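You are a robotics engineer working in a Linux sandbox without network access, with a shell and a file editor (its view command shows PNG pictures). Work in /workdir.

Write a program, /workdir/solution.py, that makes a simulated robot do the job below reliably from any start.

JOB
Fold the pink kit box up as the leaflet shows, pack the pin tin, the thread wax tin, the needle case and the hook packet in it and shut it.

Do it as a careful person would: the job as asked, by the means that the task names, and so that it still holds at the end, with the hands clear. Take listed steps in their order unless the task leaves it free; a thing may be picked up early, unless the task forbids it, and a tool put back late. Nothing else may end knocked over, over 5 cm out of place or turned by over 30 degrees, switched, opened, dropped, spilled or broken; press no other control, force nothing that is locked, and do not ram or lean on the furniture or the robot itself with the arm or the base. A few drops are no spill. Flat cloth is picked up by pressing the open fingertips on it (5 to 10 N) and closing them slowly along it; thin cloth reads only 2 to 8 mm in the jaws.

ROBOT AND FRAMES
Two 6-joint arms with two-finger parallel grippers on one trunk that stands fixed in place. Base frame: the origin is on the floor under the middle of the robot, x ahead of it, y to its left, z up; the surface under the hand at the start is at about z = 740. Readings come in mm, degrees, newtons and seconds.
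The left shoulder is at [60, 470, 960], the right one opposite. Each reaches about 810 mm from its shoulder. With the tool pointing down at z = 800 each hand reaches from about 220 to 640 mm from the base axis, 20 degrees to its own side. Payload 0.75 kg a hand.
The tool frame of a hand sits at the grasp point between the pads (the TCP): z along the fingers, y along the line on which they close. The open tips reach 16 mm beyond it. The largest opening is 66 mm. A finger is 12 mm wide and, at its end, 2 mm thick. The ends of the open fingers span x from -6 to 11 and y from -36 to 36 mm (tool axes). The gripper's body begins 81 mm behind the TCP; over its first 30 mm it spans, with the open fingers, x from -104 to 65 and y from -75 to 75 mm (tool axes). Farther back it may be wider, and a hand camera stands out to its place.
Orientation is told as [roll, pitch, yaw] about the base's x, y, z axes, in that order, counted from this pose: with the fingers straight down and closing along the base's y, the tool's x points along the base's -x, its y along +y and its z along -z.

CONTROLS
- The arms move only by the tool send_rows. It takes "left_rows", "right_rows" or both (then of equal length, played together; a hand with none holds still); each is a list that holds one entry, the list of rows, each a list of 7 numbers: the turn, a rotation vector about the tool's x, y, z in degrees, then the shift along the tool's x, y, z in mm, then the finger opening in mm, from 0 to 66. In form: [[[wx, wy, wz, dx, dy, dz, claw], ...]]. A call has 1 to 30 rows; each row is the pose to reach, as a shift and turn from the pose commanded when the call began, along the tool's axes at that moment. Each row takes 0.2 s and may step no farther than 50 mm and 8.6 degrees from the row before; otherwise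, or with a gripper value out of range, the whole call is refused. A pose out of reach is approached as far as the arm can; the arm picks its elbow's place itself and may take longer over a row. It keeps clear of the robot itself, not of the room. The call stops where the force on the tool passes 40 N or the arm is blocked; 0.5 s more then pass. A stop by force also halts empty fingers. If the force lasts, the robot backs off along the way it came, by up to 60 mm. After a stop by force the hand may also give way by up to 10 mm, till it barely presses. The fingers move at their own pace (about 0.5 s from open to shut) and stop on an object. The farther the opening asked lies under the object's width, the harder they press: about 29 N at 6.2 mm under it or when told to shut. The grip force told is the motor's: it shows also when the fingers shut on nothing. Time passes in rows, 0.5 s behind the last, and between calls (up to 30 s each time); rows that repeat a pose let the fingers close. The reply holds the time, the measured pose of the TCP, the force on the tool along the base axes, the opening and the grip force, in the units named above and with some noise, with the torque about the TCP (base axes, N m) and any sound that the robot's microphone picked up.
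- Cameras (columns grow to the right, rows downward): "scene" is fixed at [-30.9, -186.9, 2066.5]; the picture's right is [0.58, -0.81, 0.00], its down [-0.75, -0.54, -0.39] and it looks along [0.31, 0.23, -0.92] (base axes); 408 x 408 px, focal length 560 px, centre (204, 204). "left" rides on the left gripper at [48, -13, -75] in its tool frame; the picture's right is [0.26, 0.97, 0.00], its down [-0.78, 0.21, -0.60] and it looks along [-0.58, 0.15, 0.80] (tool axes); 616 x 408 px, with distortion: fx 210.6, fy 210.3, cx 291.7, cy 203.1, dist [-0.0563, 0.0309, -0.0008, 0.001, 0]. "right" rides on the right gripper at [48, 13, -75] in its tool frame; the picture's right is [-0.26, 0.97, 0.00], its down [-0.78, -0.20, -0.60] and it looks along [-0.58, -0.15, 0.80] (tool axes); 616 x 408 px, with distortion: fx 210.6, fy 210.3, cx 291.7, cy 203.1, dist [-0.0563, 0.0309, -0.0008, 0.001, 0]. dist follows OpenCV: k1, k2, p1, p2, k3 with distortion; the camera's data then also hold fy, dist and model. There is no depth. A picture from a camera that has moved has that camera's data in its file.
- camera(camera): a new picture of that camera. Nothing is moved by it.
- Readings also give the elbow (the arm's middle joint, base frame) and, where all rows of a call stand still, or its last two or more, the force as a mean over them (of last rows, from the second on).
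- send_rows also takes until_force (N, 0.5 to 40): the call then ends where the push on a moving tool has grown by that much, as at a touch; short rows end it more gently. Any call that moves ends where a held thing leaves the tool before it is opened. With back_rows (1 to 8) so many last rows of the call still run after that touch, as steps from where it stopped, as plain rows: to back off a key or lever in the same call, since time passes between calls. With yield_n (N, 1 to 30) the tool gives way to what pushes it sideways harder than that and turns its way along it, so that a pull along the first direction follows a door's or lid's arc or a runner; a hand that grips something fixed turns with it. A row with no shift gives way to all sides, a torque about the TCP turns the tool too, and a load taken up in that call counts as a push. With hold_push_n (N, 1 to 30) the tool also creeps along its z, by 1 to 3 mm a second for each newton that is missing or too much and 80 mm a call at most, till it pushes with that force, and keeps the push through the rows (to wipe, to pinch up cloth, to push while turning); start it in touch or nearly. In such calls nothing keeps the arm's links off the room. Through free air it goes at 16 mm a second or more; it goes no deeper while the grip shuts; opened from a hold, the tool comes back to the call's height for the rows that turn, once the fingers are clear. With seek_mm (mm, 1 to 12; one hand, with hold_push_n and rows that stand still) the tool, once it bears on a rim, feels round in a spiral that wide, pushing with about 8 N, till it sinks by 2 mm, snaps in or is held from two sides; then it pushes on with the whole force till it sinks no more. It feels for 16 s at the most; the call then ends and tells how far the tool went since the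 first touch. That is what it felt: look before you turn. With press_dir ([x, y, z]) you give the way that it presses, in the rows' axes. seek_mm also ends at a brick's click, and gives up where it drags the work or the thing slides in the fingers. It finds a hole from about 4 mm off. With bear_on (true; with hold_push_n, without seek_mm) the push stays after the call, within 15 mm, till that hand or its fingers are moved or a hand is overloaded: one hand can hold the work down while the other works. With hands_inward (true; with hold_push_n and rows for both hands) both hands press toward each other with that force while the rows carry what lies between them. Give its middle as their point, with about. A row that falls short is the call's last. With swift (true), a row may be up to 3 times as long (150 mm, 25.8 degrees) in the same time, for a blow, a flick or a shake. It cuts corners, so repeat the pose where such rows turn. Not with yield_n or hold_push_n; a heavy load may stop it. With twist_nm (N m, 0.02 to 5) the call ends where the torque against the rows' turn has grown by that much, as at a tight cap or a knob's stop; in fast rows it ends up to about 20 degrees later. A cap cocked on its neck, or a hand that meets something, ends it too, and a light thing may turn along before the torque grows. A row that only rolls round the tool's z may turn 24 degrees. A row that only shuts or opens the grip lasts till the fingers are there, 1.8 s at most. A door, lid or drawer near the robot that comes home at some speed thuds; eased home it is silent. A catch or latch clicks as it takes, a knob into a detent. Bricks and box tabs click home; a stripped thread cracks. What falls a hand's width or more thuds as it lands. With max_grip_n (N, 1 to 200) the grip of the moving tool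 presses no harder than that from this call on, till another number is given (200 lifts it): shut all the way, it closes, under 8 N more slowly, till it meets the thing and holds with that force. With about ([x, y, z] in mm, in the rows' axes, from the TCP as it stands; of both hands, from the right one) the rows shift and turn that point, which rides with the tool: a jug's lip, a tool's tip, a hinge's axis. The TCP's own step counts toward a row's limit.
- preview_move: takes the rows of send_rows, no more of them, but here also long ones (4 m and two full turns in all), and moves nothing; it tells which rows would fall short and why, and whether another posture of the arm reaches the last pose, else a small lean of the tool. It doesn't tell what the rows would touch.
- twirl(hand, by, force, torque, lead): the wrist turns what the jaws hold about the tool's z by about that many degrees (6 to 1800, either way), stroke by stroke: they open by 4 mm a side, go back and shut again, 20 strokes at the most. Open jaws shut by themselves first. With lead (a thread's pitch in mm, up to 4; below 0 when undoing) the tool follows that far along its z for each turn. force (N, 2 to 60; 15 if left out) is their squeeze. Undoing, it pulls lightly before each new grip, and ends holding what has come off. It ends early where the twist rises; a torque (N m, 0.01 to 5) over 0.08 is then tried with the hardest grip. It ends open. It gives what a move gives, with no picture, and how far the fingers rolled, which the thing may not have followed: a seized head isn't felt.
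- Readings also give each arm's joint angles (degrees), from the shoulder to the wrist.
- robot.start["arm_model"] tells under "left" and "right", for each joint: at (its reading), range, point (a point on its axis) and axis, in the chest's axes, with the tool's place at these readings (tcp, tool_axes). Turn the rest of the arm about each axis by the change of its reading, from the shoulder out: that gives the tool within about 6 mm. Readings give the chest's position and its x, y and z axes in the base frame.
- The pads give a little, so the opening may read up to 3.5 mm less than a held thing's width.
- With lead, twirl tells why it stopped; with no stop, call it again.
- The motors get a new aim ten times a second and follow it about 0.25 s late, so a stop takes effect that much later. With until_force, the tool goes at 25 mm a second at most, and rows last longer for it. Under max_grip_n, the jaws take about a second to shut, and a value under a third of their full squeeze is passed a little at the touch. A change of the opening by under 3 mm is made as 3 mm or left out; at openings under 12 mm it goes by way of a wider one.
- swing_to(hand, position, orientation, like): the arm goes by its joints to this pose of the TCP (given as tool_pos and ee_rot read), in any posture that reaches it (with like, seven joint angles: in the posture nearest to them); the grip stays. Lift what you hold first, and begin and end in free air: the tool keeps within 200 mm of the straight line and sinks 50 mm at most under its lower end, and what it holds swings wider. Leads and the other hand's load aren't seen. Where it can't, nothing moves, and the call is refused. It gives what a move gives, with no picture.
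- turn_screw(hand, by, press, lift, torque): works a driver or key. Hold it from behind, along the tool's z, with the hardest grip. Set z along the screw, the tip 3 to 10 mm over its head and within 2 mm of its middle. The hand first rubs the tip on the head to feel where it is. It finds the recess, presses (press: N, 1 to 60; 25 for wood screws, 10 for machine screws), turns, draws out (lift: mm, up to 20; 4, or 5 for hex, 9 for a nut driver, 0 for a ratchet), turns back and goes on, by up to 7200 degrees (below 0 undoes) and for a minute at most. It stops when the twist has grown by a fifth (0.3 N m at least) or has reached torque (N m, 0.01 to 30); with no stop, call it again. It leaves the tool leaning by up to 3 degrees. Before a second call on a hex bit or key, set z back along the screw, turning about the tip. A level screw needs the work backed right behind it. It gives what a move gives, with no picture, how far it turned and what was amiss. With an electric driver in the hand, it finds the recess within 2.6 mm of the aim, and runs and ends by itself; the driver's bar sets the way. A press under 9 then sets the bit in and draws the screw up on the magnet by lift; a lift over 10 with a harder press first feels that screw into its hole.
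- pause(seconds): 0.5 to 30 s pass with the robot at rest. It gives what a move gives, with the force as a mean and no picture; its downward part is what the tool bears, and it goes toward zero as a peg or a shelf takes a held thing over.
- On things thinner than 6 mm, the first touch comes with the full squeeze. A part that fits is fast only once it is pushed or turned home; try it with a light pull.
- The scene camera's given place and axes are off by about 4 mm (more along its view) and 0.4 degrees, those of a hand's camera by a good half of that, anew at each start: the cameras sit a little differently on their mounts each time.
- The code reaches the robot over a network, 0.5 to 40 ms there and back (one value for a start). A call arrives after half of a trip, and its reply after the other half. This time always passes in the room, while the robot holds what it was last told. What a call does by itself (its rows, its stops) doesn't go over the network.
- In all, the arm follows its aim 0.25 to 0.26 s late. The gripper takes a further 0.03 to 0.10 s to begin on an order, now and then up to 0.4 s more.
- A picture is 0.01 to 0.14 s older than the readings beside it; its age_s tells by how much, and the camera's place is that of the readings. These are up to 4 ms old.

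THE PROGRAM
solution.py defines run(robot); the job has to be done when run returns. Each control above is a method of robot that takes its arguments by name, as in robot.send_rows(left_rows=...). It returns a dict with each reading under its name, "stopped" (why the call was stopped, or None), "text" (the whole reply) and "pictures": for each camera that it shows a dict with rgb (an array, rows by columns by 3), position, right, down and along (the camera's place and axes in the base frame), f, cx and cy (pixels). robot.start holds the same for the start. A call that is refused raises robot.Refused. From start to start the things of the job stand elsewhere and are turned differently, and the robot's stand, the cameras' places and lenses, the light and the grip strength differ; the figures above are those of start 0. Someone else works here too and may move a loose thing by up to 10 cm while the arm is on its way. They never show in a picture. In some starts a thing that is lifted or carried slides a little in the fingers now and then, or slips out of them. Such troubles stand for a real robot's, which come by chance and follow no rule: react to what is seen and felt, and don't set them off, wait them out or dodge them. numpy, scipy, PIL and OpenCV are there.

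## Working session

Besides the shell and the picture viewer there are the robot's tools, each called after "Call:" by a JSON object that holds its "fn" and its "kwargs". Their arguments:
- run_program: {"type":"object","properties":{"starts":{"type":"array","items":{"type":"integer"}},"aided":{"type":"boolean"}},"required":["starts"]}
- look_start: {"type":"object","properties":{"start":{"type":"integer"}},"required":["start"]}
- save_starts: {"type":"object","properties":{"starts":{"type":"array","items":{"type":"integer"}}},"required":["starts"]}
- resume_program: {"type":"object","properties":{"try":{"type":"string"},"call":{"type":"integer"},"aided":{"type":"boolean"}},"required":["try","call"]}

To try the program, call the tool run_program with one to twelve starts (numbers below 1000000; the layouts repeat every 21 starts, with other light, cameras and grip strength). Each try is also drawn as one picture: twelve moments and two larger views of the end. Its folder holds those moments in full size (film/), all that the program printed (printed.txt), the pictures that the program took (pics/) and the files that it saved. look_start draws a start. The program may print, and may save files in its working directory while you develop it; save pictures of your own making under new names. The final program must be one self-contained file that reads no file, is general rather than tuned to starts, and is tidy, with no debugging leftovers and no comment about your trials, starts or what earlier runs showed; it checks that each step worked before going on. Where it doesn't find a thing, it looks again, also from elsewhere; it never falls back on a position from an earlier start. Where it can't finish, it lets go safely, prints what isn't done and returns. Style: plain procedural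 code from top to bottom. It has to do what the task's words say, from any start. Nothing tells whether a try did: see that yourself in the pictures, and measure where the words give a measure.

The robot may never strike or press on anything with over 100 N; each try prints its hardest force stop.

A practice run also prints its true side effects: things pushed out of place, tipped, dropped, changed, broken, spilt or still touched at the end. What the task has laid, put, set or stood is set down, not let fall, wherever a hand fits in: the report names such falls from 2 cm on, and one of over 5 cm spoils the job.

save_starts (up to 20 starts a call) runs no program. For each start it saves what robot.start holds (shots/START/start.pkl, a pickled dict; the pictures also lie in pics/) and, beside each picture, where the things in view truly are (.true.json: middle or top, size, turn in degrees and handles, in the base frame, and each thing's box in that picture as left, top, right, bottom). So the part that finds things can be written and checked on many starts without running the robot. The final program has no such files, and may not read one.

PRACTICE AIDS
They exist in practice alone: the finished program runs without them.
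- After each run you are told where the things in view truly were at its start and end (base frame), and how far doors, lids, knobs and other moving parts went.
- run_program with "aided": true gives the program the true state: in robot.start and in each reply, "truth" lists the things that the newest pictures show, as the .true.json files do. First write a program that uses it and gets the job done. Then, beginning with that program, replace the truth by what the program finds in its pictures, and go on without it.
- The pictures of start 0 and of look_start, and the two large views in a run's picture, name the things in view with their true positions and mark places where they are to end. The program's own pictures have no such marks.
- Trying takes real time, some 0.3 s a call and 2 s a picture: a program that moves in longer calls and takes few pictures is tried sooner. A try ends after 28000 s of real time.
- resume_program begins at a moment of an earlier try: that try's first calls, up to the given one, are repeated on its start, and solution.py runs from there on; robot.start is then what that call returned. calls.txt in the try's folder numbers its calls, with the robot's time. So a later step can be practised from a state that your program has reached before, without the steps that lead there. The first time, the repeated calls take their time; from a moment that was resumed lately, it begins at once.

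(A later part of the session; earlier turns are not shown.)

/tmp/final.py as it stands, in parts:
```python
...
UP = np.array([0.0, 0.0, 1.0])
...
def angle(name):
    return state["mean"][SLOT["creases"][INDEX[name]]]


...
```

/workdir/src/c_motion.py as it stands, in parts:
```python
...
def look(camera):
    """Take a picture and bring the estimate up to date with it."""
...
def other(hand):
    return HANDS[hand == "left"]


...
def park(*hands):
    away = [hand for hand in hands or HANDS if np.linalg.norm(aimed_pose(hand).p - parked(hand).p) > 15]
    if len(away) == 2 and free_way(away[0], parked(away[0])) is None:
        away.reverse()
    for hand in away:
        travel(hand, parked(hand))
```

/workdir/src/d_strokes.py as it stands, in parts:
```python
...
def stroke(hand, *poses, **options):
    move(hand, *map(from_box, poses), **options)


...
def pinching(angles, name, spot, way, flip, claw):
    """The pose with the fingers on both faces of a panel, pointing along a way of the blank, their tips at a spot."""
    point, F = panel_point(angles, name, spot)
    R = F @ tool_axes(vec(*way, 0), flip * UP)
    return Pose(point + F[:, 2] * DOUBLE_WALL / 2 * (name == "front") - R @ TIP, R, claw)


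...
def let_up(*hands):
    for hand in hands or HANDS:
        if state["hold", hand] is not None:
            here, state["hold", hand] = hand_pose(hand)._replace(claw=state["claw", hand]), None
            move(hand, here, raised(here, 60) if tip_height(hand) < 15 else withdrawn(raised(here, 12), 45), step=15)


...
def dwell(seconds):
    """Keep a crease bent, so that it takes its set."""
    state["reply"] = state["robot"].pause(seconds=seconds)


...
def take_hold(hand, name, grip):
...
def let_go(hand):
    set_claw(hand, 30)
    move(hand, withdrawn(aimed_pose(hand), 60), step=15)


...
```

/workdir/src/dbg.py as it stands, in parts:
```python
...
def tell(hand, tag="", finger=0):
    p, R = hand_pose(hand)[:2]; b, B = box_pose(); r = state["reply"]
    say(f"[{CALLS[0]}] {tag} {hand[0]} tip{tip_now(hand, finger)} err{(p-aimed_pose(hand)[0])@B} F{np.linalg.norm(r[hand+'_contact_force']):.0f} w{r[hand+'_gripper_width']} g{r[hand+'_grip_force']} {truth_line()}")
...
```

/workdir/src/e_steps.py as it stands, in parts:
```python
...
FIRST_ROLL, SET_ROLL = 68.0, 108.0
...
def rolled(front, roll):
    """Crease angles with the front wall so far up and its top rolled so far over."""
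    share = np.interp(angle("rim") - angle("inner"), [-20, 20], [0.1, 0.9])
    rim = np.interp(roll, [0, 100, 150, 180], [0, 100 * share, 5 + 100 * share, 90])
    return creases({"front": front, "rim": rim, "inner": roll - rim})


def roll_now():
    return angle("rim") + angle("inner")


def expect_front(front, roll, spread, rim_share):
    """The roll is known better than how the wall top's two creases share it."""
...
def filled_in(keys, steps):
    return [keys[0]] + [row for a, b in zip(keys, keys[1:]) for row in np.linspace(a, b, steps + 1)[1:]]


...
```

```bash
cd /workdir && cat src/e_steps.py
```

```text
# ---------------------------------------------------------------- the sides and the ears

BACK_EARS = [("back ear", -1), ("back ear", 1)]
EAR_BENDS = {"front ear": FULL_BEND, "back ear": 153.0}


def fan(way, turns):
    return [(abs(deg) / 5, (rot_z(deg) @ vec(*way, 0))[:2]) for deg in turns]


def side_grips(s):
    return [(cost + abs(y) / 20, ("side", s), (s * 124, y), way)
            for y in (0, -40, 40) for cost, way in fan((-s, 0), (0, -20, 20, -35, 35))]


def plan_side(name):
    s = name[1]
    return best(plan_lift(Edge(name, name, (s * 144.4, y), 136.6), FULL_BEND, presses((0, y), (-s * 40, y), (-s * 70, y)))
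                for y in (0, -40, 40))


def fold_side(name, plan):
    get_ready(plan, vec(4 * name[1], 0, -18))
    lift_edge(plan, FULL_BEND, 6)
    tell(plan.hand, "bent")
    dwell(5)
    ease_off(plan, FULL_BEND)
    look(plan.hand)


def ear_shapes(name, start, end, n):
    return [creases({PANELS[name][0]: 88, name: bend}) for bend in np.linspace(start, end, n)]


def plan_ear(name):
    s, end = name[1], PANELS[name][2][1]
    grips = [(cost, (s * 124, end * 104), way) for cost, way in fan((-s, 0), (0, -15, 15, -30, 30))]
    far = [(0, 150), (0, 230), (0, 275)] if name[0] == "front ear" else [(0, 230), (0, 275), (0, -150), (0, -90)]
    leaning_out = creases({("side", s): angle(("side", s)) + 4})
    return plan_pinch(name, grips, [leaning_out] + ear_shapes(name, angle(name), EAR_BENDS[name[0]], 4), presses(*far))


def fold_ear(name, plan):
    """Pinch an ear and turn it far in, from where it springs back to about square."""
    hand, bend, rest = plan.hand, EAR_BENDS[name[0]], KEPT_SHARE * EAR_BENDS[name[0]]
    get_ready(plan)
    take_hold(hand, name, plan.choice)
    there, back = ear_shapes(name, angle(name), bend, 20), ear_shapes(name, bend, rest, 9)
    stroke(hand, *(pinching(shape, name, *plan.choice, 0) for shape in there), step=20, degrees=8.2)
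    tell(hand, "twisted")
    dwell(4)
    expect(name, rest, 8)
    stroke(hand, *(pinching(shape, name, *plan.choice, 0) for shape in back + [creases()]), step=20, degrees=8.2)
    box_was_touched()
    let_go(hand)
    look(hand)


# ---------------------------------------------------------------- the front
# Either crease of the wall top may give first, so only their sum, the roll, is steered.

FRONT_EDGE = Edge("rim", "inner", (0, -170.9), 189.0)
INWARD = vec(0, 1, 0)
FIRST_ROLL, SET_ROLL = 68.0, 108.0
LOCKED, SPRUNG = (90, 180, 3, 0.47), (53, 110, 4, 0.28)


def rolled(front, roll):
    """Crease angles with the front wall so far up and its top rolled so far over."""
    share = np.interp(angle("rim") - angle("inner"), [-20, 20], [0.1, 0.9])
    rim = np.interp(roll, [0, 100, 150, 180], [0, 100 * share, 5 + 100 * share, 90])
    return creases({"front": front, "rim": rim, "inner": roll - rim})


def roll_now():
    return angle("rim") + angle("inner")


def expect_front(front, roll, spread, rim_share):
    """The roll is known better than how the wall top's two creases share it."""
    expect("front", front, spread)
    pair = SLOT["creases"][[INDEX["rim"], INDEX["inner"]]]
    reset(pair, [roll * rim_share, roll * (1 - rim_share)], spread)
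    state["cov"][np.ix_(pair, pair)] += 100 * np.array([[1, -1], [-1, 1]])
    box_was_touched()


def on_inner_wall(front, roll, y, clear=0):
    point, F = panel_point(rolled(front, roll), "inner", (0, y))
    return point - F[:, 2] * (CARD / 2 + clear)


def raising(front, roll, lean, finger):
    """A fingertip behind the half raised inner wall pushes the front wall up."""
    R = turn([lean, 0, 0]) @ tool_axes(-UP, -finger * INWARD)
    push = panel_point(rolled(front, roll), "inner", (0, 0))[1][:, 2] * np.interp(front, [15, 45], [3.5, 2.5])
    return Pose(on_inner_wall(front, roll, -155) - R @ fingertip(finger, LIFT_CLAW), R, LIFT_CLAW, push)


def plan_front_lift():
    stages = [(0, FIRST_ROLL), (35, FIRST_ROLL), (70, FIRST_ROLL)]
    options = [(abs(lean - 25) / 4, (FRONT_EDGE, lean, finger),
                [carrying(FRONT_EDGE, 0, PRISE_LEAN, finger, 0)] + [raising(*stage, lean, finger) for stage in stages])
               for lean in (20, 25) for finger in (-1, 1)]
    return plan_stroke(options, [creases()] + [rolled(*stage) for stage in stages], ["front", "rim", "inner"],
                       presses((0, 0), (0, 20), (-50, 10), (50, 10), (0, 35)))


def lift_front(plan):
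    get_ready(plan, vec(0, -4, -18))
    lift_edge(plan, FIRST_ROLL - 12, 7.5)
    stroke(plan.hand, *(raising(front, FIRST_ROLL, *plan.choice[1:]) for front in np.linspace(10, 72, 10)))
    tell(plan.hand, "up"); dwell(3); tell(plan.hand, "held")
    way = [slack(raising(*(k * vec(72, FIRST_ROLL)), *plan.choice[1:])) for k in np.linspace(1, KEPT_SHARE - 0.1, 5)]
    stroke(plan.hand, *way, withdrawn(way[-1], 40), step=20)
    expect_front(43, 27, 5, 0.25)
    tell(plan.hand, "free")
    look(plan.hand)


def top_bends(n):
    return [rolled(np.interp(k, [0, 0.3], [angle("front"), 35]), roll_now() + (SET_ROLL - roll_now()) * k)
            for k in np.linspace(0, 1, n)]


def plan_top_bend():
    grips = [(cost + abs(x) / 10, (x, -146), way) for x in (0, -35, 35) for cost, way in fan((0, 1), (0, -15, 15, -30, 30, -42, 42))]
    return plan_pinch("inner", grips, top_bends(4))


def bend_top(plan):
    """Pinch the inner wall and turn it in, with the foot of the front wall pressed on the mat."""
    let_up()
    park(other(plan.hand))
    take_hold(plan.hand, "inner", plan.choice)
    poses = [pinching(shape, "inner", *plan.choice, 0) for shape in top_bends(12)]
    stroke(plan.hand, *(pose._replace(force=-UP * min(4, 2 * k)) for k, pose in enumerate(poses)), step=20, degrees=7)
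    tell(plan.hand, "twisted"); dwell(4); peek(plan.hand); tell(plan.hand, "held")
    stroke(plan.hand, *(pinching(rolled(38, roll), "inner", *plan.choice, 0)
                        for roll in np.linspace(SET_ROLL, KEPT_SHARE * SET_ROLL, 7)[1:]), step=20, degrees=8.2)
    expect_front(37, 60, 4, 0.15)
    let_go(plan.hand)
    tell(plan.hand, "free")
    look(plan.hand)


def spanning(tip, other_tip, along, finger, force):
    """The pose with one fingertip at a point and the other at another, pointing as near as may be along a way."""
    across, claw = unit(tip - other_tip), np.linalg.norm(tip - other_tip)
    R = tool_axes(along - across * (across @ along), finger * across)
    return Pose(tip - R @ fingertip(finger, claw), R, claw, force)


def filled_in(keys, steps):
    return [keys[0]] + [row for a, b in zip(keys, keys[1:]) for row in np.linspace(a, b, steps + 1)[1:]]


def at_corner(s, finger, y, z, bearing, reach, rise, lean, down, inward):
    """One fingertip on the front wall or its top, the other at a bearing from it, toward side s."""
    tip = vec(s * 52, y, z)
    return spanning(tip, tip + (rot_z(bearing) @ vec(reach, 0, rise)) * [s, 1, 1], turn([lean, 0, 0]) @ -UP,
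                    finger, vec(-s * inward, 0, -down))


def rolling_again(s, finger, steps):
    """A wall top that has been rolled before lies too flat to be pushed. One fingertip stands the front wall up
    by its face; the other presses side s upright and then goes over the corner to roll the inner wall down."""
    keys = [(-122, 32, 17, 62, 0, 26, 0, 0),
            (-86, 40, 20, 62, -4, 24, 0, 0),
            (-75, 42, 20, 49, -6, 20, 0, 1.5),
            (-74, 42, 22, 60, 0, 15, 0, 0),
            (-74, 42, 24, 58, 24, 5, 0, 0),
            (-73, 42, 55, 54, 24, -10, 0, 0),
            (-72, 42, 90, 42, 16, -20, 0, 0),
            (-71, 42, 90, 33, -2, 0, 2, 0),
            (-74, 42, 90, 27, -10, 18, 4, 0),
            (-78, 41, 90, 22, -10.3, 25, 4, 0)]
    return [at_corner(s, -finger, *row) for row in filled_in(keys, steps)]


def rolling(s, finger, steps):
    """One fingertip rolls the inner wall down. The other first presses side s upright, so that its ear fits
    under the wall top, and then goes round the corner to close the roll against the front wall."""
    if roll_now() > 85:
        return rolling_again(s, finger, steps)
    keys = np.array([
        # front, roll, the tip's gap, the other tip from it (bearing, distance, rise), lean, push down and on the side
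        (angle("front"), roll_now(), 12, 17, 62, -15, 24, 0, 0),
        (angle("front"), roll_now(), 1, 17, 62, -15, 24, 0, 0),
        (62, 66, 1, 17, 61, -22, 14, 1, 0),
        (78, 86, 1, 17, 61, -23, 8, 2, 0),
        (82, 90, 1, 14, 47, -21, 6, 2, 1.5),
        (92, 100, 1, 10, 46, -14, 4, 3, 1.5),
        (92, 125, 1, 10, 46, -3, 0, 4, 1.5),
        (91, 150, 1, 10, 46, 0, -5, 5, 1.5),
        (90, 148, 1, -15, 62, -2, 0, 4, 0),
        (90, 148, 1, -50, 62, -10, 12, 4, 0),
        (90, 148, 0, -90, 32, -15, 25, 4, 0),
        (90, 152, 0, -90, 22, -10.3, 25, 4, 0)])
    keys[:7, :2] = np.maximum(keys[:7, :2], keys[0, :2])
    return [at_corner(s, finger, *on_inner_wall(front, roll, -152, gap)[1:], *rest)
            for front, roll, gap, *rest in filled_in(keys, steps)]


def squeezing(s, finger, lean):
    """The double wall between the pads. Tipping them inward makes the inner pad draw the inner wall down."""
    R = turn([lean, 0, 0]) @ tool_axes(-UP, finger * INWARD)
    width = np.interp(lean, [-20, 0, 25], [19, 9.5, 19])
    return Pose(vec(s * 52, -73, 30) - R @ fingertip(-finger, width), R, 0, -UP * np.interp(lean, [15, 25], [8, 3]))


def plan_roll(s):
    name = "side", -s
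    upright = creases({name: 90.5})
    holds = [(cost + abs(y - 15) / 20, ((-s * 122, y), way, flip), [pinching(upright, name, (-s * 122, y), way, flip, 24)])
             for y in (15, -10, 25) for cost, way in fan((s, 0), (0, -15, 15, -30, 30, -42, 42)) for flip in (-1, 1)]
    options = [(0, (s, finger), rolling(s, finger, 1)) for finger in (-1, 1)]
    shapes = [creases(), creases(), rolled(62, 66), rolled(78, 86), rolled(82, 90), rolled(92, 100), rolled(92, 125)]
    return plan_stroke(options, shapes + [rolled(90, 150)] * 5, NAMES, lambda _: holds, [name])


RIDGE_END, ROCK = vec(85, 70, 55, 40), (-6, -12, -18, -24)
ROLLED = {"front": 90, "rim": 58, "inner": 122, **{(name, s): 90 for name in ("side", "front ear") for s in (-1, 1)}}


def ridge_presses(xs):
    """Ways to set shut fingertips across the ridge of the double wall; leaning across it, they tend to slide off."""
    for x, across, along, flip in product(xs, (0, 10, 20, 30, -10, -20), (0, 12, 24, 36, 46), (-1, 1)):
        R = turn([-across, 0, 0]) @ turn([0, np.copysign(along, x), 0]) @ tool_axes(-UP, vec(flip, 0, 0))
        pose = tip_at(vec(x, np.interp(across, [0, 25], [-67.5, -70.5]), 53), R, 0, 0)
        yield across ** 2 / 30 + along / 10, pose, [pose._replace(force=-28 * UP)]


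def rocked(upright, finger, lean):
    """A pinch on the double wall, tipped about its inner fingertip, which draws the inner wall down."""
    B = box_pose()[1]
    R, width = B @ turn([lean, 0, 0]) @ B.T @ upright.R, (rot_z(lean) @ vec(9, 28, 0))[0]
    return upright._replace(p=upright.p + upright.R @ fingertip(finger, 9) + UP * lean / 8 - R @ fingertip(finger, width), R=R)


def plan_presser(hand, s, finger, upright, shape):
    """A press on the ridge for the other hand, clear of the hand that rocks its pinch and then lets go."""
    busy = [rocked(upright, finger, lean)._replace(claw=20) for lean in (0, *ROCK[1::2])] + [withdrawn(upright._replace(claw=30), 60)]
    rest, plans = tuple(map(np.concatenate, zip(*(hand_balls(hand, *pose[:3]) for pose in busy)))), []
    for plan in rate(other(hand), ridge_presses(-s * RIDGE_END), [(card_tree([shape]), FREE)], 500):
        room = min(plan.room, 0.7 * gap_between(plan.balls, rest))
        plans.append(plan._replace(worth=plan.worth - plan.room + 2 * min(room, 10), room=room))
    return best(plans)


def plan_lock():
    s = -1 if lid_to_the_right() else 1
    plan = plan_roll(s)
    if plan is not None:
        press = plan_presser(plan.hand, *plan.choice, from_box(squeezing(*plan.choice, 0)), creases(ROLLED))
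        return plan._replace(room=min(plan.room, room_of(press)))


def hold_side(plan):
    """Pinch a side wall, set it upright and hold the box down by it."""
    holder, side = other(plan.hand), ("side", -plan.choice[0])
    let_up()
    park(plan.hand)
    take_hold(holder, side, plan.hold)
    stroke(holder, pinching(creases({side: 90.5}), side, *plan.hold, 0)._replace(force=-5 * UP))
    expect(side, 90.5, 2)
    box_was_touched()
    look(holder)


def roll_top_over(hand, s, finger):
    """Stand the front wall up and roll its top over the ears; the hand ends pinching the double wall."""
    poses, holder = rolling(s, finger, 3), other(hand)
    stroke(hand, raised(poses[0], 8), poses[0])
    for k in range(1, len(poses), 3):
        stroke(hand, *poses[k:k + 3], step=6)
        tell(hand, f"key {k // 3 + 1}", finger)
    stroke(hand, squeezing(s, finger, 25))
    set_claw(hand, 0)
    tell(hand, "shut", finger)
    stroke(hand, *(squeezing(s, finger, lean) for lean in (18, 12, 6, 0)), degrees=3)
    tell(hand, "upright", finger)
    if not 6 < state["reply"][hand + "_gripper_width"] < 15:
        raise Mishap("the wall top did not close over the ears")
    for name, value in ROLLED.items():
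        expect(name, value, 1.5)
    set_claw(holder, 24)
    clear = slack(aimed_pose(holder))
    move(holder, withdrawn(clear._replace(p=clear.p - box_pose()[1] @ INWARD * 10), 20), withdrawn(clear, 60), step=7)
    park(holder)


def settle(hand):
    """Push a pinch down until the box rests on the mat."""
    for _ in range(4):
        before = hand_pose(hand)
        move(hand, before._replace(claw=0, force=-9 * UP))
        tell(hand, "settle")
        if before.p[2] - hand_pose(hand).p[2] < 1:
            break
    move(hand, hand_pose(hand)._replace(claw=0, force=-3 * UP))


def seat_inner_wall(hand, s, finger):
    """While the other hand presses on the wall top, rock the pinch until the tabs click home."""
    presser, B, first = other(hand), box_pose()[1], hand_pose(hand)
    for press in (21, 23, 25, 25):
        if tip_height(hand) < 12:
            set_claw(hand, 13)
            move(hand, first._replace(claw=13))
        set_claw(hand, 0)
        if state["hold", presser] is None:
            settle(hand)
            plan = chosen(plan_presser(hand, s, finger, hand_pose(hand), creases()))
            land_on_wall(presser, plan.choice, vec(0, -2, -16), 50.5)
        upright = hand_pose(hand)._replace(claw=0, force=-6 * UP)
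        for lean in ROCK:
            move(hand, rocked(upright, finger, lean), degrees=2)
            tell(hand, f"lean {lean}", finger)
        if tip_height(presser) > BESIDE_WALL:
            move(presser, hand_pose(presser)._replace(claw=0, force=B @ vec(0, -2, -(10 if state["clicks"] else press))))
        tell(presser, "pressed")
        set_claw(hand, state["reply"][hand + "_gripper_width"] - 1.5)
        move(hand, upright._replace(claw=7.5), degrees=2)
        tell(hand, "upright", finger)
        if tip_height(presser) < BESIDE_WALL or press == 23 and not state["clicks"]:
            let_up(presser)
        if state["clicks"]:
            break
    move(hand, slack(aimed_pose(hand)))
    let_go(hand)
    let_up()


def lock_front(plan):
    hand, goal, state["clicks"] = plan.hand, box_place(), 0
    hold_side(plan)
    travel(hand, from_box(raised(rolling(*plan.choice, 1)[0], 45)))
    look(hand)
    try:
        roll_top_over(hand, *plan.choice)
        slide_pinched(hand, to_box(hand_pose(hand))._replace(claw=0, force=-UP), goal)
        seat_inner_wall(hand, *plan.choice)
    finally:
        expect_front(*(LOCKED if state["clicks"] else SPRUNG))
    look(hand)
    examine(72, *BACK_EARS)


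def plan_firming():
    tree = card_tree([creases()])
    return best(plan for hand in HANDS for plan in rate(hand, ridge_presses(vec(0, -20, 20)), [(tree, FREE)], 1))


def firm_front(plan):
    """Press the inner wall right down in its slots, from where each pinch on the wall lifts it a little."""
    park(other(plan.hand))
    land_on_wall(plan.hand, plan.choice, -12 * UP)
    state["pressed"].add("front")
    for press in (20, *range(24, 40, 2)):
        move(plan.hand, aimed_pose(plan.hand)._replace(force=-press * UP))
        tell(plan.hand, f"pressed {press}")
        if force_felt(plan.hand) > 31.5 or tip_height(plan.hand) < BESIDE_WALL:
            break
    let_up()


# ---------------------------------------------------------------- the back wall, the wings and the flap

TIPPED, TILTED = 99.0, 40.0
WIDE_FAN = 0, -15, 15, -30, 30, -45, 45, -55, 55
LID_FOLDS = {"flap": 120.0, ("wing", -1): 162.0, ("wing", 1): 162.0}


def wall_grips():
    """Grips (cost, wall, spot, way) on the tray's three standing walls."""
    return ([(cost / 2, ("side", s), (s * 112, y), way) for s in (-1, 1) for y in (-25, 0, 25) for cost, way in fan((-s, 0), WIDE_FAN)]
            + front_grips())


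def front_grips():
    return [(4 + cost / 2, "front", (x, -88), way) for x in (-55, -30, 0, 30, 55) for cost, way in fan((0, 1), WIDE_FAN)]


def tip_tray(plan, start, end):
    """Tells by how much the hand ends above its aim."""
    name, grip = plan.choice
    stroke(plan.hand, *(pinching(creases({"back": bend}), name, *grip, 0)._replace(force=-UP * np.interp(bend, [60, 90], [0, 3]))
                        for bend in np.linspace(start, end, 2 + int(abs(end - start) / 7.5))), step=30, degrees=8.2)
    tell(plan.hand, f"tilt {end}")
    return height_over_aim(plan.hand)


def tray_tilt():
    return angle("back") * (state["base"] == "back")


def plan_tipping(grips, end):
    """A grip on one of the tray's walls by which to tip it about the back crease to an end angle."""
    shapes, options = [creases({"back": bend}) for bend in np.linspace(tray_tilt(), end, 4)], {}
    base, state["base"] = state["base"], "back"
    for (cost, name, spot, way), flip in product(grips, (-1, 1)):
        options.setdefault(name, []).append(
            (cost, (name, (spot, way, flip)), [pinching(shape, name, spot, way, flip, 20) for shape in shapes]))
    plan = best(plan_stroke(options[name], shapes, wall_parts(name)) for name in options)
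    state["base"] = base
    return plan


def take_tray(plan):
    let_up()
    park(other(plan.hand))
    take_hold(plan.hand, *plan.choice)
    box_was_touched()


def raise_back(plan):
    """Tip the tray over onto the lid, which the mat keeps flat; the lid's weight then keeps the tray tilted."""
    take_tray(plan)
    tilt, state["base"] = tray_tilt(), "back"
    for end in (50, 62, 74, 86):
        if tip_tray(plan, tilt, end) > 6:
            set_tray_down(plan, end)
            for name in BACK_EARS:
                expect(name, 70, 3)
            raise Mishap("the back wall jams on an ear")
        tilt = end
    tip_tray(plan, tilt, TIPPED)
    dwell(5)
    expect("back", TILTED, 8)
    tip_tray(plan, TIPPED, TILTED + 3)
    box_was_touched()
    let_go(plan.hand)
    park()
    look("scene")


def set_tray_down(plan, tilt):
    tip_tray(plan, tilt, 0)
    state["base"] = "floor"
    expect("back", angle("back"), 6)
    box_was_touched()
    let_go(plan.hand)


def lower_tray(plan):
    """Set the tray down on its floor, which lifts the lid."""
    take_tray(plan)
    set_tray_down(plan, angle("back"))
    park()
    look("scene")


def plan_lid_fold(name):
    if name == "flap":
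        edges = [(Edge(name, name, (x, 292.2), 176), [(x, 170), (x, 140)]) for x in (0, -40, 40)]
    else:
        edges = [(Edge(name, name, (name[1] * 132.2, y), 122), [(0, y), (-name[1] * 40, y), (-name[1] * 65, y)]) for y in (195, 180, 215)]
    return best(plan_lift(edge, LID_FOLDS[name], presses(*spots)) for edge, spots in edges)


def fold_on_lid(name, plan):
    """Fold a wing or the flap far over the lid. A wing springs back to beyond square, the flap to short of it."""
    get_ready(plan, vec(*(4 * np.array(PANELS[name][2])), -18))
    lift_edge(plan, LID_FOLDS[name], 8.5 if name == "flap" else 6)
    tell(plan.hand, "bent"); dwell(5); peek(plan.hand); tell(plan.hand, "held")
    ease_off(plan, LID_FOLDS[name])
    look(plan.hand)
```

```bash
cd /workdir && cat dev/front.sh; dev/front.sh runs/093_* runs/095_* runs/088_* runs/083_*; cat dev/mk.py; sed -n 1,119p src/dbg.py | head -80
```

```text
#!/bin/bash
# front/rim/inner truth through the front steps
for d in "$@"; do echo -n "$(basename $d | sed 's/_start/:/') "; awk 'function v(n,  s){s=$0; sub(/.*TRUE/,"",s); if(match(s," " n "=-?[0-9]+")) return substr(s,RSTART+length(n)+2,RLENGTH-length(n)-2); return 0} /^=====/{on=($0~/raise the front|bend the wall/)} on&&/\] (prised|more|up|held|free|twisted) /{printf "%s %s/%s/%s  ", substr($2,1,2), v("front"), v("rim"), v("inner")}' $d/dbg.txt; echo "x$(grep -c '===== click' $d/dbg.txt)"; done
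093:42 pr 0/14/39  up 86/12/31  he 88/10/29  fr 47/5/19  tw 30/15/98  he 30/14/100  fr 37/5/57  x1
093:46 pr 14/44/13  up 86/31/5  he 88/29/5  fr 47/19/1  tw 30/101/12  he 31/102/10  fr 37/58/1  x4
093:77 pr 0/22/36  up 86/19/26  he 88/17/24  fr 47/10/16  tw 29/23/90  he 30/22/91  fr 36/10/52  x1
093:85 pr 0/18/41  up 75/22/43  he 76/22/43  fr 40/10/22  tw 27/21/94  he 27/20/96  fr 34/10/54  x1
093:89 pr 0/14/40  up 90/8/24  he 91/8/24  fr 49/4/17  tw 31/14/99  he 31/12/100  fr 38/4/57  x1
093:94 pr 1/-1/0  pr 14/25/22  up 88/15/12  he 89/14/12  fr 48/9/8  tw 32/24/87  he 32/22/89  fr 38/11/50  x1
095:2102 pr 59/12/2  up 91/13/2  he 92/14/3  fr 49/10/1  tw 31/30/81  he 31/29/83  fr 38/14/46  x1
095:2103 pr 0/0/0  pr 0/15/42  up 87/12/30  he 89/11/29  fr 48/5/19  tw 31/15/96  he 31/14/98  fr 37/5/56  x1
095:2104 pr 52/15/4  up 91/13/3  he 91/13/3  fr 49/10/1  tw 28/27/88  he 27/25/90  fr 38/12/51  x1
095:2107 pr 0/22/28  up 88/14/16  he 90/13/15  fr 48/8/11  tw 30/21/92  he 30/20/93  fr 38/9/53  x1
088:84 pr 0/10/46  up 76/14/51  he 77/12/51  fr 41/1/27  tw 29/11/103  he 29/10/104  fr 36/1/59  x1
088:85 pr 0/9/60  up 75/11/59  he 77/11/58  fr 40/1/31  tw 29/10/102  he 30/10/103  fr 36/1/59  x1
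088:86 pr 12/18/31  mo 16/19/31  up 87/12/20  he 88/11/19  fr 48/7/14  tw 30/18/94  he 30/16/96  fr 36/7/54  x1
088:87 pr 0/12/34  mo 0/12/50  up 76/13/56  he 78/12/56  fr 41/1/29  tw 30/10/103  he 30/10/103  fr 33/1/59  x1
088:88 pr 19/19/16  mo 23/19/16  up 91/11/8  he 91/11/8  fr 49/7/5  tw 30/19/94  he 29/18/96  fr 38/8/54  x1
088:89 pr 15/19/24  up 90/10/13  he 91/10/13  fr 49/6/9  tw 31/18/93  he 31/17/95  fr 38/7/54  x1
088:90 pr 0/15/20  mo 13/16/39  up 86/13/31  he 87/12/30  fr 47/5/18  tw 32/15/95  he 32/14/96  fr 36/5/54  x1
088:92 pr 0/12/34  mo 0/11/56  up 74/13/60  he 75/12/60  fr 39/1/32  tw 28/10/104  he 28/10/105  fr 32/1/60  x1
088:94 pr 0/6/60  up 76/12/58  he 78/11/56  fr 42/1/30  tw 30/10/102  he 30/10/103  fr 36/1/59  x1
088:98 pr 13/20/25  mo 18/20/24  up 90/12/14  he 91/11/13  fr 49/7/10  tw 30/20/92  he 30/18/94  fr 37/8/53  x1
083:46 pr 0/16/20  mo 0/1/16  up 86/10/28  he 88/9/27  fr 47/4/18  tw 28/14/100  he 28/12/102  fr 36/4/58  x1
083:55 pr 1/-1/-1  pr 0/29/16  mo 0/38/17  up 79/41/13  he 82/38/11  fr 43/20/4  tw 29/96/16  he 30/98/15  fr 33/56/5  x2
083:63 pr 1/-1/-1  pr 14/22/18  up 89/14/10  he 90/13/9  fr 48/8/6  tw 32/23/88  he 32/22/89  fr 38/10/50  x1
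083:64 pr 0/22/37  up 87/16/25  he 88/15/24  fr 47/8/15  tw 30/21/92  he 30/19/94  fr 37/9/53  x1
083:65 pr 11/22/18  mo 18/22/17  up 90/14/10  he 91/13/9  fr 49/9/6  tw 33/24/85  he 33/23/87  fr 38/11/49  x1
083:67 pr 0/19/18  mo 0/24/34  up 87/17/22  he 88/16/22  fr 47/9/14  tw 26/22/94  he 27/21/95  fr 37/10/54  x1
083:69 pr 17/22/17  mo 19/21/17  up 90/13/8  he 91/13/8  fr 49/8/5  tw 32/22/88  he 32/21/90  fr 38/10/51  x1
083:70 pr 0/16/31  up 89/9/18  he 90/8/17  fr 48/4/12  tw 33/15/95  he 33/14/97  fr 38/5/55  x1
083:75 pr 0/17/38  up 88/10/24  he 90/10/23  fr 48/5/16  tw 31/16/96  he 31/15/98  fr 37/6/55  x1
083:77 pr 0/21/16  mo 0/43/19  up 83/34/11  he 85/33/11  fr 45/20/6  tw 27/95/19  he 28/98/17  fr 35/55/8  x2
"""usage: mk.py [run step [last]] [+extra.py] -> solution.py"""
import sys,glob,base64,zlib,pickle
a=[x for x in sys.argv[1:] if x[0]!='+']; extra=[x[1:] for x in sys.argv[1:] if x[0]=='+']
s=''.join(open(f).read() for f in sorted(glob.glob('src/?_*.py')))+open('src/dbg.py').read()
if len(a)>1:
    d=sorted(glob.glob(f'runs/{a[0]}*'))[-1]; tag,_,first=a[1].partition(':')
    st,n=pickle.load(open(f'{d}/cp_{tag}.pkl','rb'));st['reply']={k:v for k,v in st['reply'].items() if k not in('pictures','truth')}
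    s+='RECOVER=%r\n'%('_' in tag);s+='BLOB=%r\nFIRST=%d\n'%(base64.b64encode(zlib.compress(pickle.dumps((st,n)))),int(first or tag[:2]));print('resume',d,'at call',n)
    if len(a)>2: s+='LAST[0]=%s\n'%a[2]
else: s+='BLOB=None\n'+('LAST[0]=%s\n'%a[0] if a else '')
open('solution.py','w').write(s+''.join(open(f).read() for f in extra)); compile(open('solution.py').read(),'s','exec')

import pickle, time, copy, warnings
warnings.simplefilter("ignore")
np.set_printoptions(precision=1, suppress=True, linewidth=200)
OUT = open("dbg.txt", "w")
def say(*a): print(" ".join(" ".join(map(str, a)).split()).replace("[ ", "[").replace(" ]", "]"), file=OUT, flush=True)
CALLS = [0]
TRACE = []; SEEN = {}; WATCH = []
TRUTH = {}
QUIET = []
TN = {"floor": "", "front": " front wall", "rim": " wall top", "inner": " inner wall", "back": " back wall", "lid": " lid", "flap": " lid flap"}
for s_, n_ in ((-1, " left"), (1, " right")):
    TN.update({("side", s_): n_ + " side", ("front ear", s_): n_ + " front ear", ("back ear", s_): n_ + " back ear", ("wing", s_): n_ + " lid wing"})
def short(n): return n if isinstance(n, str) else n[0][0] + n[0].split()[-1][0:2] + "-+"[n[1] > 0]
class Spy:
    def __init__(s, r): s.r = r; s.start = r.start; s.Refused = r.Refused; s.note(r.start)
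    def note(s, r):
        if r.get("truth"):
            TRUTH.clear(); TRUTH.update({t["name"]: t for t in r["truth"]})
    def __getattr__(s, n):
        def f(**k):
            CALLS[0] += 1
            r = getattr(s.r, n)(**k); s.note(r)
            extra = [l for l in r["text"].split("\n") if not l.startswith(("time_s", "left_", "right_", "chest", "left joints", "right joints", "taken", "stops so far"))]
            for t in r.get("truth") or []:
                if "now" in t:
                    old = SEEN.get(t["name"], t["now"]); SEEN[t["name"]] = t["now"]
                    if abs(t["now"] - old) > 6 and any("pink kit box" + TN[q] == t["name"] for q in WATCH): say(f"KNOCK [{CALLS[0]}] {t['name'][13:]} {old} -> {t['now']}")
            if CALLS[0] in TRACE: state["reply"] = r; [tell(h, "trace " + n) for h in HANDS[:1]]
            if extra: say("  [%d]" % CALLS[0], " | ".join(extra))
            return r
        return f
def truth_line():
    b = TRUTH.get("pink kit box")
    return (f"({b['centre'][0]:.0f},{b['centre'][1]:.0f},{b['centre'][2]-740:.0f},{b['yaw']:.0f}" + (f",t{b['tilt']}) " if b['tilt'] else ") ") if b else "") + " ".join(f"{short(n)}={TRUTH['pink kit box' + TN[n]]['now']:.0f}" for n in NAMES[1:] if n not in QUIET and "pink kit box" + TN[n] in TRUTH and abs(TRUTH['pink kit box' + TN[n]]['now']) > .5)
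def est_line():
    return f"{state['mean'][SLOT['box']][[0,1,5]]} " + " ".join(f"{short(n)}={angle(n):.0f}" for n in NAMES[1:] if n not in QUIET and abs(angle(n)) > .5)
def tip_now(h, finger):
    p, R, w, _ = hand_pose(h); b, B = box_pose()
    return np.r_[((p + R @ fingertip(finger, w) - b) @ B)[:2], (finger_edges(finger, w) @ R[2]).min() + p[2] - 740]
def tell(hand, tag="", finger=0):
    p, R = hand_pose(hand)[:2]; b, B = box_pose(); r = state["reply"]
    say(f"[{CALLS[0]}] {tag} {hand[0]} tip{tip_now(hand, finger)} err{(p-aimed_pose(hand)[0])@B} F{np.linalg.norm(r[hand+'_contact_force']):.0f} w{r[hand+'_gripper_width']} g{r[hand+'_grip_force']} {truth_line()}")
def cheat():
    state["mean"][SLOT["creases"][1:]] = [TRUTH["pink kit box" + TN[n]]["now"] if "pink kit box" + TN[n] in TRUTH else angle(n) for n in NAMES[1:]]
def plan_line(p):
    np.set_printoptions(precision=1, suppress=True, linewidth=200, legacy="1.25")
    h='' if p.hold is None else ' hold '+str(p.hold) if not isinstance(p.hold, Pose) else ' hold %s l%.0f'%((p.hold.p+p.hold.R@TIP)[:2].round().astype(int),np.degrees(np.arccos(-p.hold.R[2,2])))
    c = p.choice
    if isinstance(c, Pose): c = '%s l%.0f'%((c.p+c.R@TIP)[:2].round().astype(int),np.degrees(np.arccos(-c.R[2,2])))
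    elif isinstance(c[0], Edge): c = (c[0].spot, *c[1:])
    return 'PLAN %.0f/%.0f %s %s%s'%(p.worth,p.room,p.hand[0],c,h)
def project(view, X):
    o, C = camera_pose(view); Y = (np.atleast_2d(X) - o) @ C
    uv = cv2.projectPoints(Y, np.zeros(3), np.zeros(3), *lens(view["picture"]))[0].reshape(-1, 2)
    uv[(Y[:, 2] < 5) | (abs(Y[:, :2] / Y[:, 2:]).max(1) > 2.2)] = -99
    return uv
def overlay(view, name):
    im = view["picture"]["rgb"][..., ::-1].copy(); b, B = box_pose(); o, C = camera_in_box(view, state["mean"])
    pts = np.vstack([model_edges(panel_frames(state["mean"][SLOT["creases"]]), o, C, view["picture"]["f"], c)[1][::1 + c] for c in (0, 1)])
    if len(pts):
        for u, v in project(view, pts @ B.T + b):
            if 0 <= u < im.shape[1] - 1 and 0 <= v < im.shape[0] - 1: im[int(round(v)), int(round(u))] = (0, 255, 255)
    cv2.putText(im, name, (4, 14), 0, .5, (255, 255, 0))
    cv2.imwrite(f"o_{CALLS[0]:03d}_{view['camera']}.png", im)
def peek(camera, tag=""):
    pic = state["robot"].camera(camera=camera)["pictures"][camera]
    im = pic["rgb"][..., ::-1].copy(); cv2.putText(im, f"{CALLS[0]} {tag}", (4, 14), 0, .5, (255, 255, 0))
    cv2.imwrite(f"o_{CALLS[0]:03d}_{camera}.png", im)
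_look = look
LASTVIEW = [None]
_take_view = take_view
def take_view(camera): LASTVIEW[0] = _take_view(camera); return LASTVIEW[0]
CHEAT = [False]
def look(camera, *a, **k):
    pre = {k: copy.deepcopy(state[k]) for k in ("mean", "cov", "base", "things", ("mount", "left"), ("mount", "right"))}
    try: v = _look(camera, *a, **k)
    except Mishap: overlay(LASTVIEW[0], "LOST"); raise
    finally:
        w = LASTVIEW[0]; pic = dict(w["picture"]); pic["rgb"] = cv2.imencode(".png", pic["rgb"])[1]
```

```bash
cd /workdir && cat src/h_run.py; sed -n 150,275p src/c_motion.py
```

```text
# ---------------------------------------------------------------- finding things again

def views_around():
    """Views of the table: from the scene camera, then from the hands at one place after another."""
    park()
    for camera in ("scene", *HANDS):
        yield take_view(camera)
    for x, y in ((330, 230), (340, 70), (450, 330), (450, 150)):
        for hand in HANDS:
            travel(hand, Pose(vec(x, y * SIDE[hand], 930), leaning(0, 0, 0), 66))
            yield take_view(hand)
            park(hand)


def seek(*names):
    missing = list(names)
    for view in views_around():
        missing = [name for name in missing if not find_things(view, name)]
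        if not missing:
            return
    raise Trouble(f"the {missing[0]} is nowhere to be seen")


def seek_box(yaws):
    if not any(find_box(view, yaws) for view in views_around()):
        raise Trouble("the box is nowhere to be seen")
    box_was_touched()


def get_bearings(start):
    """Find the box and the notions, and learn the arms' errors by looking at the blank from several postures."""
    known = {hand: fit_fingers(hand, start["pictures"][hand], state["claw", hand]) for hand in HANDS}
    for hand in HANDS:
        swing(hand, parked(hand))
    seek_box(range(0, 360, 6))
    for hand in HANDS:
        for x, y, z, spin, lean, toward in VIEWPOINTS:
            s, away = SIDE[hand], (box_pose()[0] + 60 * box_pose()[1][:, 1] - shoulder(hand)) * [1, 1, 0]
            over = shoulder(hand) * [1, 1, 0] + unit(away) * min(np.linalg.norm(away), 505)
            try:
                travel(hand, Pose(over + vec(x, s * y, TABLE + z), leaning(s * spin, lean, s * toward), 66))
                view = look(hand)
                known[hand] = known[hand] or fit_fingers(hand, view["picture"], 66)
            except Mishap:
                say("MISHAP in bearings")
                seek_box(range(0, 360, 6))
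        park(hand)
    say("fingers", known)
    seek(*THINGS)


VIEWPOINTS = ((0, 0, 160, 0, 10, 180), (0, -40, 110, -70, 30, -90), (40, 0, 100, -120, 12, 180),
              (-20, -40, 110, 30, 35, -40), (0, 20, 80, -60, 0, 0))


def free_hands():
    """Let go of whatever is pressed or pinched, and take both hands out of the way."""
    let_up()
    for hand in HANDS:
        here = hand_pose(hand)
        if here.p[2] < TABLE + 110:
            move(hand, here._replace(claw=state["claw", hand]))
            set_claw(hand, min(66, here.claw + 20))
            move(hand, withdrawn(aimed_pose(hand), 45), step=15)
    park()


def recover(worked):
    """After a mishap, find out anew where the box and the notions are, and how the creases that were worked stand."""
    free_hands()
    for name in worked:
        expect(name, angle(name), 15)
    seek_box(box_place()[2] + np.arange(-40, 41, 4))
    find_things(take_view("scene"), *(name for name in THINGS if name not in state["packed"]))
    missing = [name for name in NOTIONS if name not in {*state["things"], *state["packed"]}]
    if missing:
        seek(*missing)


# ---------------------------------------------------------------- the job
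# Each step has a usual place (x, y, yaw) of the box where both hands have room for it:
# one for a blank that lay with its lid to the left, and one for the right.

PLACES = {
    "near side": ((425, -125, 10), (432, -65, 172)),
    "far side": ((352, -155, -16), (380, -115, 170)),
    "ears": ((378, -205, 2), (352, -15, 186)),
    "front": ((388, -119, -26), (390, -36, 168)),
    "lock": ((388, -119, -26), (397, 45, 203)),
    "back": ((358, -92, -37), (368, 30, 205)),
    "wings": ((300, -20, -90), (300, -20, -90)),
    "lid": ((370, 35, -120), (370, 35, -120))}
Step = namedtuple("Step", "what place plan action done worked after", defaults=[(), ()])
ATTEMPTS = 5


def move_box(goal):
    """Bring the box as far toward a goal as there is room; by a wall if one stands already."""
    grips = wall_grips() if state["clicks"] else [grip for s in (-1, 1) if angle(("side", s)) > 60 for grip in side_grips(s)]
    way = way_to(goal)
    let_up()
    for share in (1, 0.5, 0.3):
        near = way[round(share * (len(way) - 1))]
        plan = plan_slide(grips, near) if grips else plan_drag(near)
        if room_of(plan) > 3:
            break
    (slide_box if grips else drag_blank)(chosen(plan), near)


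def roomy_place(step):
    """A step's usual place, or else one near it where the hands have more room; that room comes first."""
    here = box_place()

    def rated(goal):
        state["mean"][PLACE] = goal = clear_of_things(goal)
        room = min(room_of(step.plan()), 3 * room_for_card(goal))
        state["mean"][PLACE] = here
        return room, goal

    found = rated(step.place or here)
    for reach in (1, 2, 1, 3):
        if found[0] < 8:
            shifts = reach * np.vstack([np.eye(3), -np.eye(3)]) * [15, 18, 7]
            found = max([found] + [rated(found[1] + shift) for shift in shifts], key=lambda entry: entry[0])
            say("search", found)
    return found


def make_room(step):
    """Move the box to where the hands have room for a step, and plan that."""
    room, goal = roomy_place(step)
    for _ in range(5):
        plan = step.plan() if box_is_at(goal) else None
        if room_of(plan) > min(5, room - 3):
            return chosen(plan)
        move_box(goal)
    return chosen(step.plan())


def job_steps(right):
    near, label = 1 if right else -1, {-1: "left", 1: "right"}
    front, places = ["front", "rim", "inner"], {name: pair[right] for name, pair in PLACES.items()}

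    def fold(what, place, name, plan, action, least, *after):
        return Step(what, places[place], lambda: plan(name), lambda found: action(name, found), lambda: angle(name) > least,
                    [name], after)

    def stow(name):
        return Step(f"pack the {name}", places["lid"], lambda: plan_packing(name), lambda _: pack(name),
                    lambda: is_packed(name))

    ears = [fold(f"fold the {label[s]} {ear} in", "ears", (ear, s), plan_ear, fold_ear, 0.52 * EAR_BENDS[ear])
            for ear, s in (("front ear", -near), ("front ear", near), ("back ear", near), ("back ear", -near))]
    top = Step("bend the wall top over", places["front"], plan_top_bend, bend_top,
               lambda: roll_now() > 45 and angle("front") + roll_now() > 84, front)
    lock = Step("click the inner wall down", places["lock"], plan_lock, lock_front,
                lambda: state["clicks"] and roll_now() > 160, front + [("side", -1), ("side", 1)], [top])
    back = Step("fold the back wall up", places["back"], lambda: plan_tipping(front_grips(), TIPPED), raise_back,
                lambda: tray_tilt() > 27 and angle("lid") < 20, ["back", "lid"], ears[2:])
    firm = Step("press the inner wall home", None, plan_firming, firm_front, lambda: "front" in state["pressed"])
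    return [
        fold(f"fold the {label[near]} side up", "near side", ("side", near), plan_side, fold_side, 70),
        fold(f"fold the {label[-near]} side up", "far side", ("side", -near), plan_side, fold_side, 70),
        *ears,
        Step("raise the front wall", places["front"], plan_front_lift, lift_front, lambda: angle("front") > 25, front),
        top,
        lock,
        firm,
        back,
        fold("fold the lid's flap in", "back", "flap", plan_lid_fold, fold_on_lid, 62, back),
        *(fold(f"fold the lid's {label[s]} wing in", "wings", ("wing", s), plan_lid_fold, fold_on_lid, 88, back) for s in (-1, 1)),
        Step("set the tray down", None, lambda: plan_tipping(wall_grips(), 0), lower_tray, lambda: state["base"] == "floor", ["back"]),
        firm._replace(place=places["lid"]),
        *map(stow, NOTIONS),
        Step("shut the lid", places["lid"], plan_swing, shut_lid, lambda: "lid" in state["pressed"] and lid_swing() > AJAR,
             ["back", "lid", "flap"])]


def carry_out(step):
    """Try a step until it is seen to be done; a step that it builds on is mended first."""
    reason, state["failed"] = "it does not hold", []
    for attempt in range(ATTEMPTS):
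        say("=====", step.what, attempt); checkpoint(step.what, attempt)
        try:
            if attempt:
                state["failed"].append(state["chosen"])
                recover(step.worked)
            if not step.done():
                for earlier in step.after:
                    if not earlier.done():
                        carry_out(earlier)
                step.action(make_room(step))
            if step.done():
                return
        except Mishap as mishap:
            reason = mishap
            say("MISHAP", mishap); peek("scene")
    raise Trouble(reason)


def run(robot):
    begin(robot)
    left_to_do = ["the whole job"]
    try:
        get_bearings(robot.start)
        steps = job_steps(lid_to_the_right())
        for k, step in enumerate(steps):
            left_to_do = [later.what for later in steps[k:]]
            carry_out(step)
        print("The box is folded, packed and shut.")
    except (Trouble, Mishap, robot.Refused) as trouble:
        print(f"Stopped: {trouble}. Not done: {'; '.join(left_to_do)}.")
    for _ in range(ATTEMPTS):
        with suppress(Mishap, robot.Refused):
            return free_hands()
    print("The hands could not be cleared.")
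    move(hand, *poses)
    state["bias", hand] += 0.8 * (read_joints(hand) - state["aim", hand])


def joint_path(hand, poses):
    """Poses along a way that is straight in the joints between the given ones."""
    path = []
    for a, b in zip(poses, poses[1:]):
        q0, q1 = inverse(hand, a.p, a.R), inverse(hand, b.p, b.R)
        rough = [forward(hand, q0 + (q1 - q0) * k / 6) for k in range(7)]
        n = 1 + int(sum(max(np.linalg.norm(v[0] - u[0]) / 30, np.linalg.norm(rotvec(u[1].T @ v[1])) / 7)
                        for u, v in zip(rough, rough[1:])))
        path += [Pose(*forward(hand, q0 + (q1 - q0) * k), a.claw + (b.claw - a.claw) * k) for k in np.arange(1, n + 1) / n]
    return path


def swing(hand, *poses):
    """Move through free air, ending gently."""
    path = joint_path(hand, [aimed_pose(hand), *poses])
    path[-1:] = between(([aimed_pose(hand)] + path)[-2], path[-1], 10, 3)
    send({hand: [(joints_for(hand, pose), pose.claw, pose.force) for pose in path]})
    state["bias", hand] += 0.5 * (read_joints(hand) - state["aim", hand])


def set_claw(hand, claw, limit=200):
    send({hand: [(state["aim", hand], claw, state["force", hand])] * 2}, max_grip_n=limit)


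def take_view(camera):
    return make_view(camera, state["robot"].camera(camera=camera)["pictures"][camera], state["reply"])


def look(camera):
    """Take a picture and bring the estimate up to date with it."""
    view = take_view(camera)
    view["fit"] = best_fit(view)
    if view["fit"].share < 0.62:
        raise Mishap("the box does not look as expected")
    adopt(view["fit"])
    return view


# ---------------------------------------------------------------- finding room

def other(hand):
    return HANDS[hand == "left"]


def leaning(spin, lean, toward):
    """Tool axes: the fingers down, turned by spin, then tipped by lean so that they point toward a heading."""
    return turn(rot_z(toward) @ vec(0, -lean, 0)) @ rot_z(spin) @ np.diag([-1.0, 1.0, -1.0])


def parked(hand):
    return Pose(vec(270, 370 * SIDE[hand], 1010), leaning(0, 0, 0), 66)


def room_from_platform(balls):
    c, r = balls
    return (np.hypot(np.maximum(c[:, 0] - PLATFORM_EDGE, 0), np.maximum(c[:, 2] - PLATFORM_TOP, 0)) - r).min()


def room_around(hand, pose, balls):
    """Clearance from the leaflet, of all but the fingers from the table, and from the robot's platform,
    which the arm also avoids with its command."""
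    (c, r), room = balls, room_from_platform(balls)
    if room < 50 + 3 * np.linalg.norm(pose.force):
        q = joints_for(hand, pose)
        room = min(room, room_from_platform(hand_balls(hand, *forward(hand, q + give(hand, q, pose.force)), pose.claw)))
    leaflet = np.maximum((c - LEAFLET_FOOT) @ LEAFLET_FACE, abs(c[:, 1]) - LEAFLET_HALF) - r
    return min(room, leaflet.min(), (c[:, 2] - r)[FINGERS:].min() - TABLE)


def card_tree(shapes, without=()):
    """A search tree over the raised card at some sets of crease angles, and over the things around it."""
    b, B = box_pose()
    cloud = np.vstack([card_cloud(angles, [name for name in without if name in INDEX]) for angles in shapes])
    things = [thing_cloud(name) for name in state["things"] if name not in without]
    return cKDTree(np.vstack([cloud[cloud[:, 2] > 6] @ B.T + b, -100 * UP, *things]))


def room_from_card(balls, tree, first=0):
    return (tree.query(balls[0][first:])[0] - balls[1][first:]).min()


def free_way(hand, pose):
    """The most direct way to a pose on which a hand has room, if there is one."""
    start, tree = aimed_pose(hand)._replace(force=np.zeros(3)), card_tree([creases()])
    rest = hand_balls(other(hand), *hand_pose(other(hand))[:3])

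    def room(at):
        balls = hand_balls(hand, *at[:3])
        low = (balls[0][:, 2] - balls[1]).min() - TABLE
        return min(room_around(hand, at, balls), gap_between(balls, rest) - 8, room_from_card(balls, tree), low,
                   4 * joint_margin(hand, at.p, at.R) + 25)

    def via(at, rise, out):
        return at._replace(p=at.p + UP * rise + unit((shoulder(hand) - at.p) * [1, 1, 0]) * out)

    ways = [[pose]] + [[via(start, *shift), via(pose, *shift), pose] for shift in (
        (40, 0), (80, 0), (50, 60), (120, 30), (110, 110), (200, 60))]
    ways += [[via(start, *shift), parked(hand), via(pose, *shift), pose] for shift in ((60, 20), (150, 40))]
    enough, widest = min(18, room(start) - 1, room(pose) - 1), (-np.inf, None)
    for way in ways:
        widest = max(widest, (min(map(room, joint_path(hand, [start, *way]))), way), key=lambda entry: entry[0])
        if widest[0] >= enough:
            break
    return widest[1] if widest[0] >= min(enough, 0) else None


def travel(hand, pose):
    """Bring a hand through free air to a pose."""
    if state["strained", hand]:
        renew_command(hand)
    way = free_way(hand, pose)
    if way is None:
        raise Mishap(f"the {hand} hand finds no free way")
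    swing(hand, *way)


def park(*hands):
    away = [hand for hand in hands or HANDS if np.linalg.norm(aimed_pose(hand).p - parked(hand).p) > 15]
    if len(away) == 2 and free_way(away[0], parked(away[0])) is None:
        away.reverse()
    for hand in away:
        travel(hand, parked(hand))
```

```bash
cd /workdir && cat > dev/x_top.py <<'EOF'

def top_keys():
    return [(angle("front"), roll_now(), 0), (8, 62, 5), (0, 82, 10), (0, SET_ROLL, 10)]

def top_bends(n):
    return [rolled(front, roll) for front, roll, _ in top_keys() + [(60, 70, 0)]]

def bend_top(plan):
    def bending(keys):
        for a, b in zip(keys, keys[1:]):
            stroke(plan.hand, *(pinching(rolled(front, roll), "inner", *plan.choice, 0)._replace(force=-down * UP)
                            for front, roll, down in filled_in([a, b], 4)[1:]), step=20, degrees=7)
            tell(plan.hand, f"key {b}")
    let_up()
    park(other(plan.hand))
    take_hold(plan.hand, "inner", plan.choice)
    tell(plan.hand, "taken")
    bending(top_keys())
    dwell(4); tell(plan.hand, "held")
    bending([top_keys()[-1], (15, 80, 3), (30, 63, 0)])
    expect_front(30, 60, 4, 0.15)
    let_go(plan.hand)
    tell(plan.hand, "free")
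    look(plan.hand)
EOF
python3 dev/mk.py 093_start46 07 7 +dev/x_top.py; cat dev/seg.sh; grep -n "take\|twisted\|PLAN" runs/093_start46/dbg.txt | sed -n 1,12p | cut -c1-200
```

```text
resume runs/093_start46 at call 239
#!/bin/bash
# seg.sh run pattern [from] [n]
awk -v p="$2" '/^=====/{on=index($0,p)} on' runs/$1/dbg.txt | grep -v "^CP" | sed -E 's/ (ssi|fea|bea)[-+]=(89|90|91)//g; s/front=/f/g; s/rim=/r/g; s/inner=/i/g; s/\. / /g' | cut -c1-${W:-190} | tail -n +${3:-1} | head -${4:-60}
23:PLAN 23/25 l [0 -30] l25 hold [0 200] l0
28:PLAN 23/25 l [0 -30] l25 hold [0 200] l0
33:PLAN 21/25 l ((144.4, -40), 25, -1) hold [-70 -40] l35
63:PLAN 20/22 r (('side', 1), ((124, -40), array([-1., 0.]), -1))
66:PLAN 9/15 r ((-144.4, 40), 15, 1) hold [40 40] l35
90:PLAN 16/25 r (('side', -1), ((-124, 40), array([0.8, -0.6]), -1))
93:PLAN 14/14 l ((-124, -104), array([1., 0.]), -1) hold [0 150] l0
96:[152] twisted l tip[-72.9 -38.5 28.] err[2.5 1.7 -1.5] F10 w1.8 g33.1 (353,-13,2,-174) ssi-=87 fea-=140
101:PLAN 20/12 l ((124, -104), array([-1., 0.]), -1) hold [0 150] l0
103:[162] twisted l tip[75.8 -39.8 32.7] err[0.3 0.3 3.1] F16 w1.8 g33.6 (354,-13,2,-174) ssi+=88 fea+=141
108:PLAN 13/15 r ((124, 104), array([-1., 0.]), 1) hold [0 -150] l0
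111:[179] twisted r tip[79.8 31.1 30.4] err[-1.2 -5.2 1.2] F8 w1.8 g32.2 (352,-14,3,-175) ssi+=87 bea+=153
```

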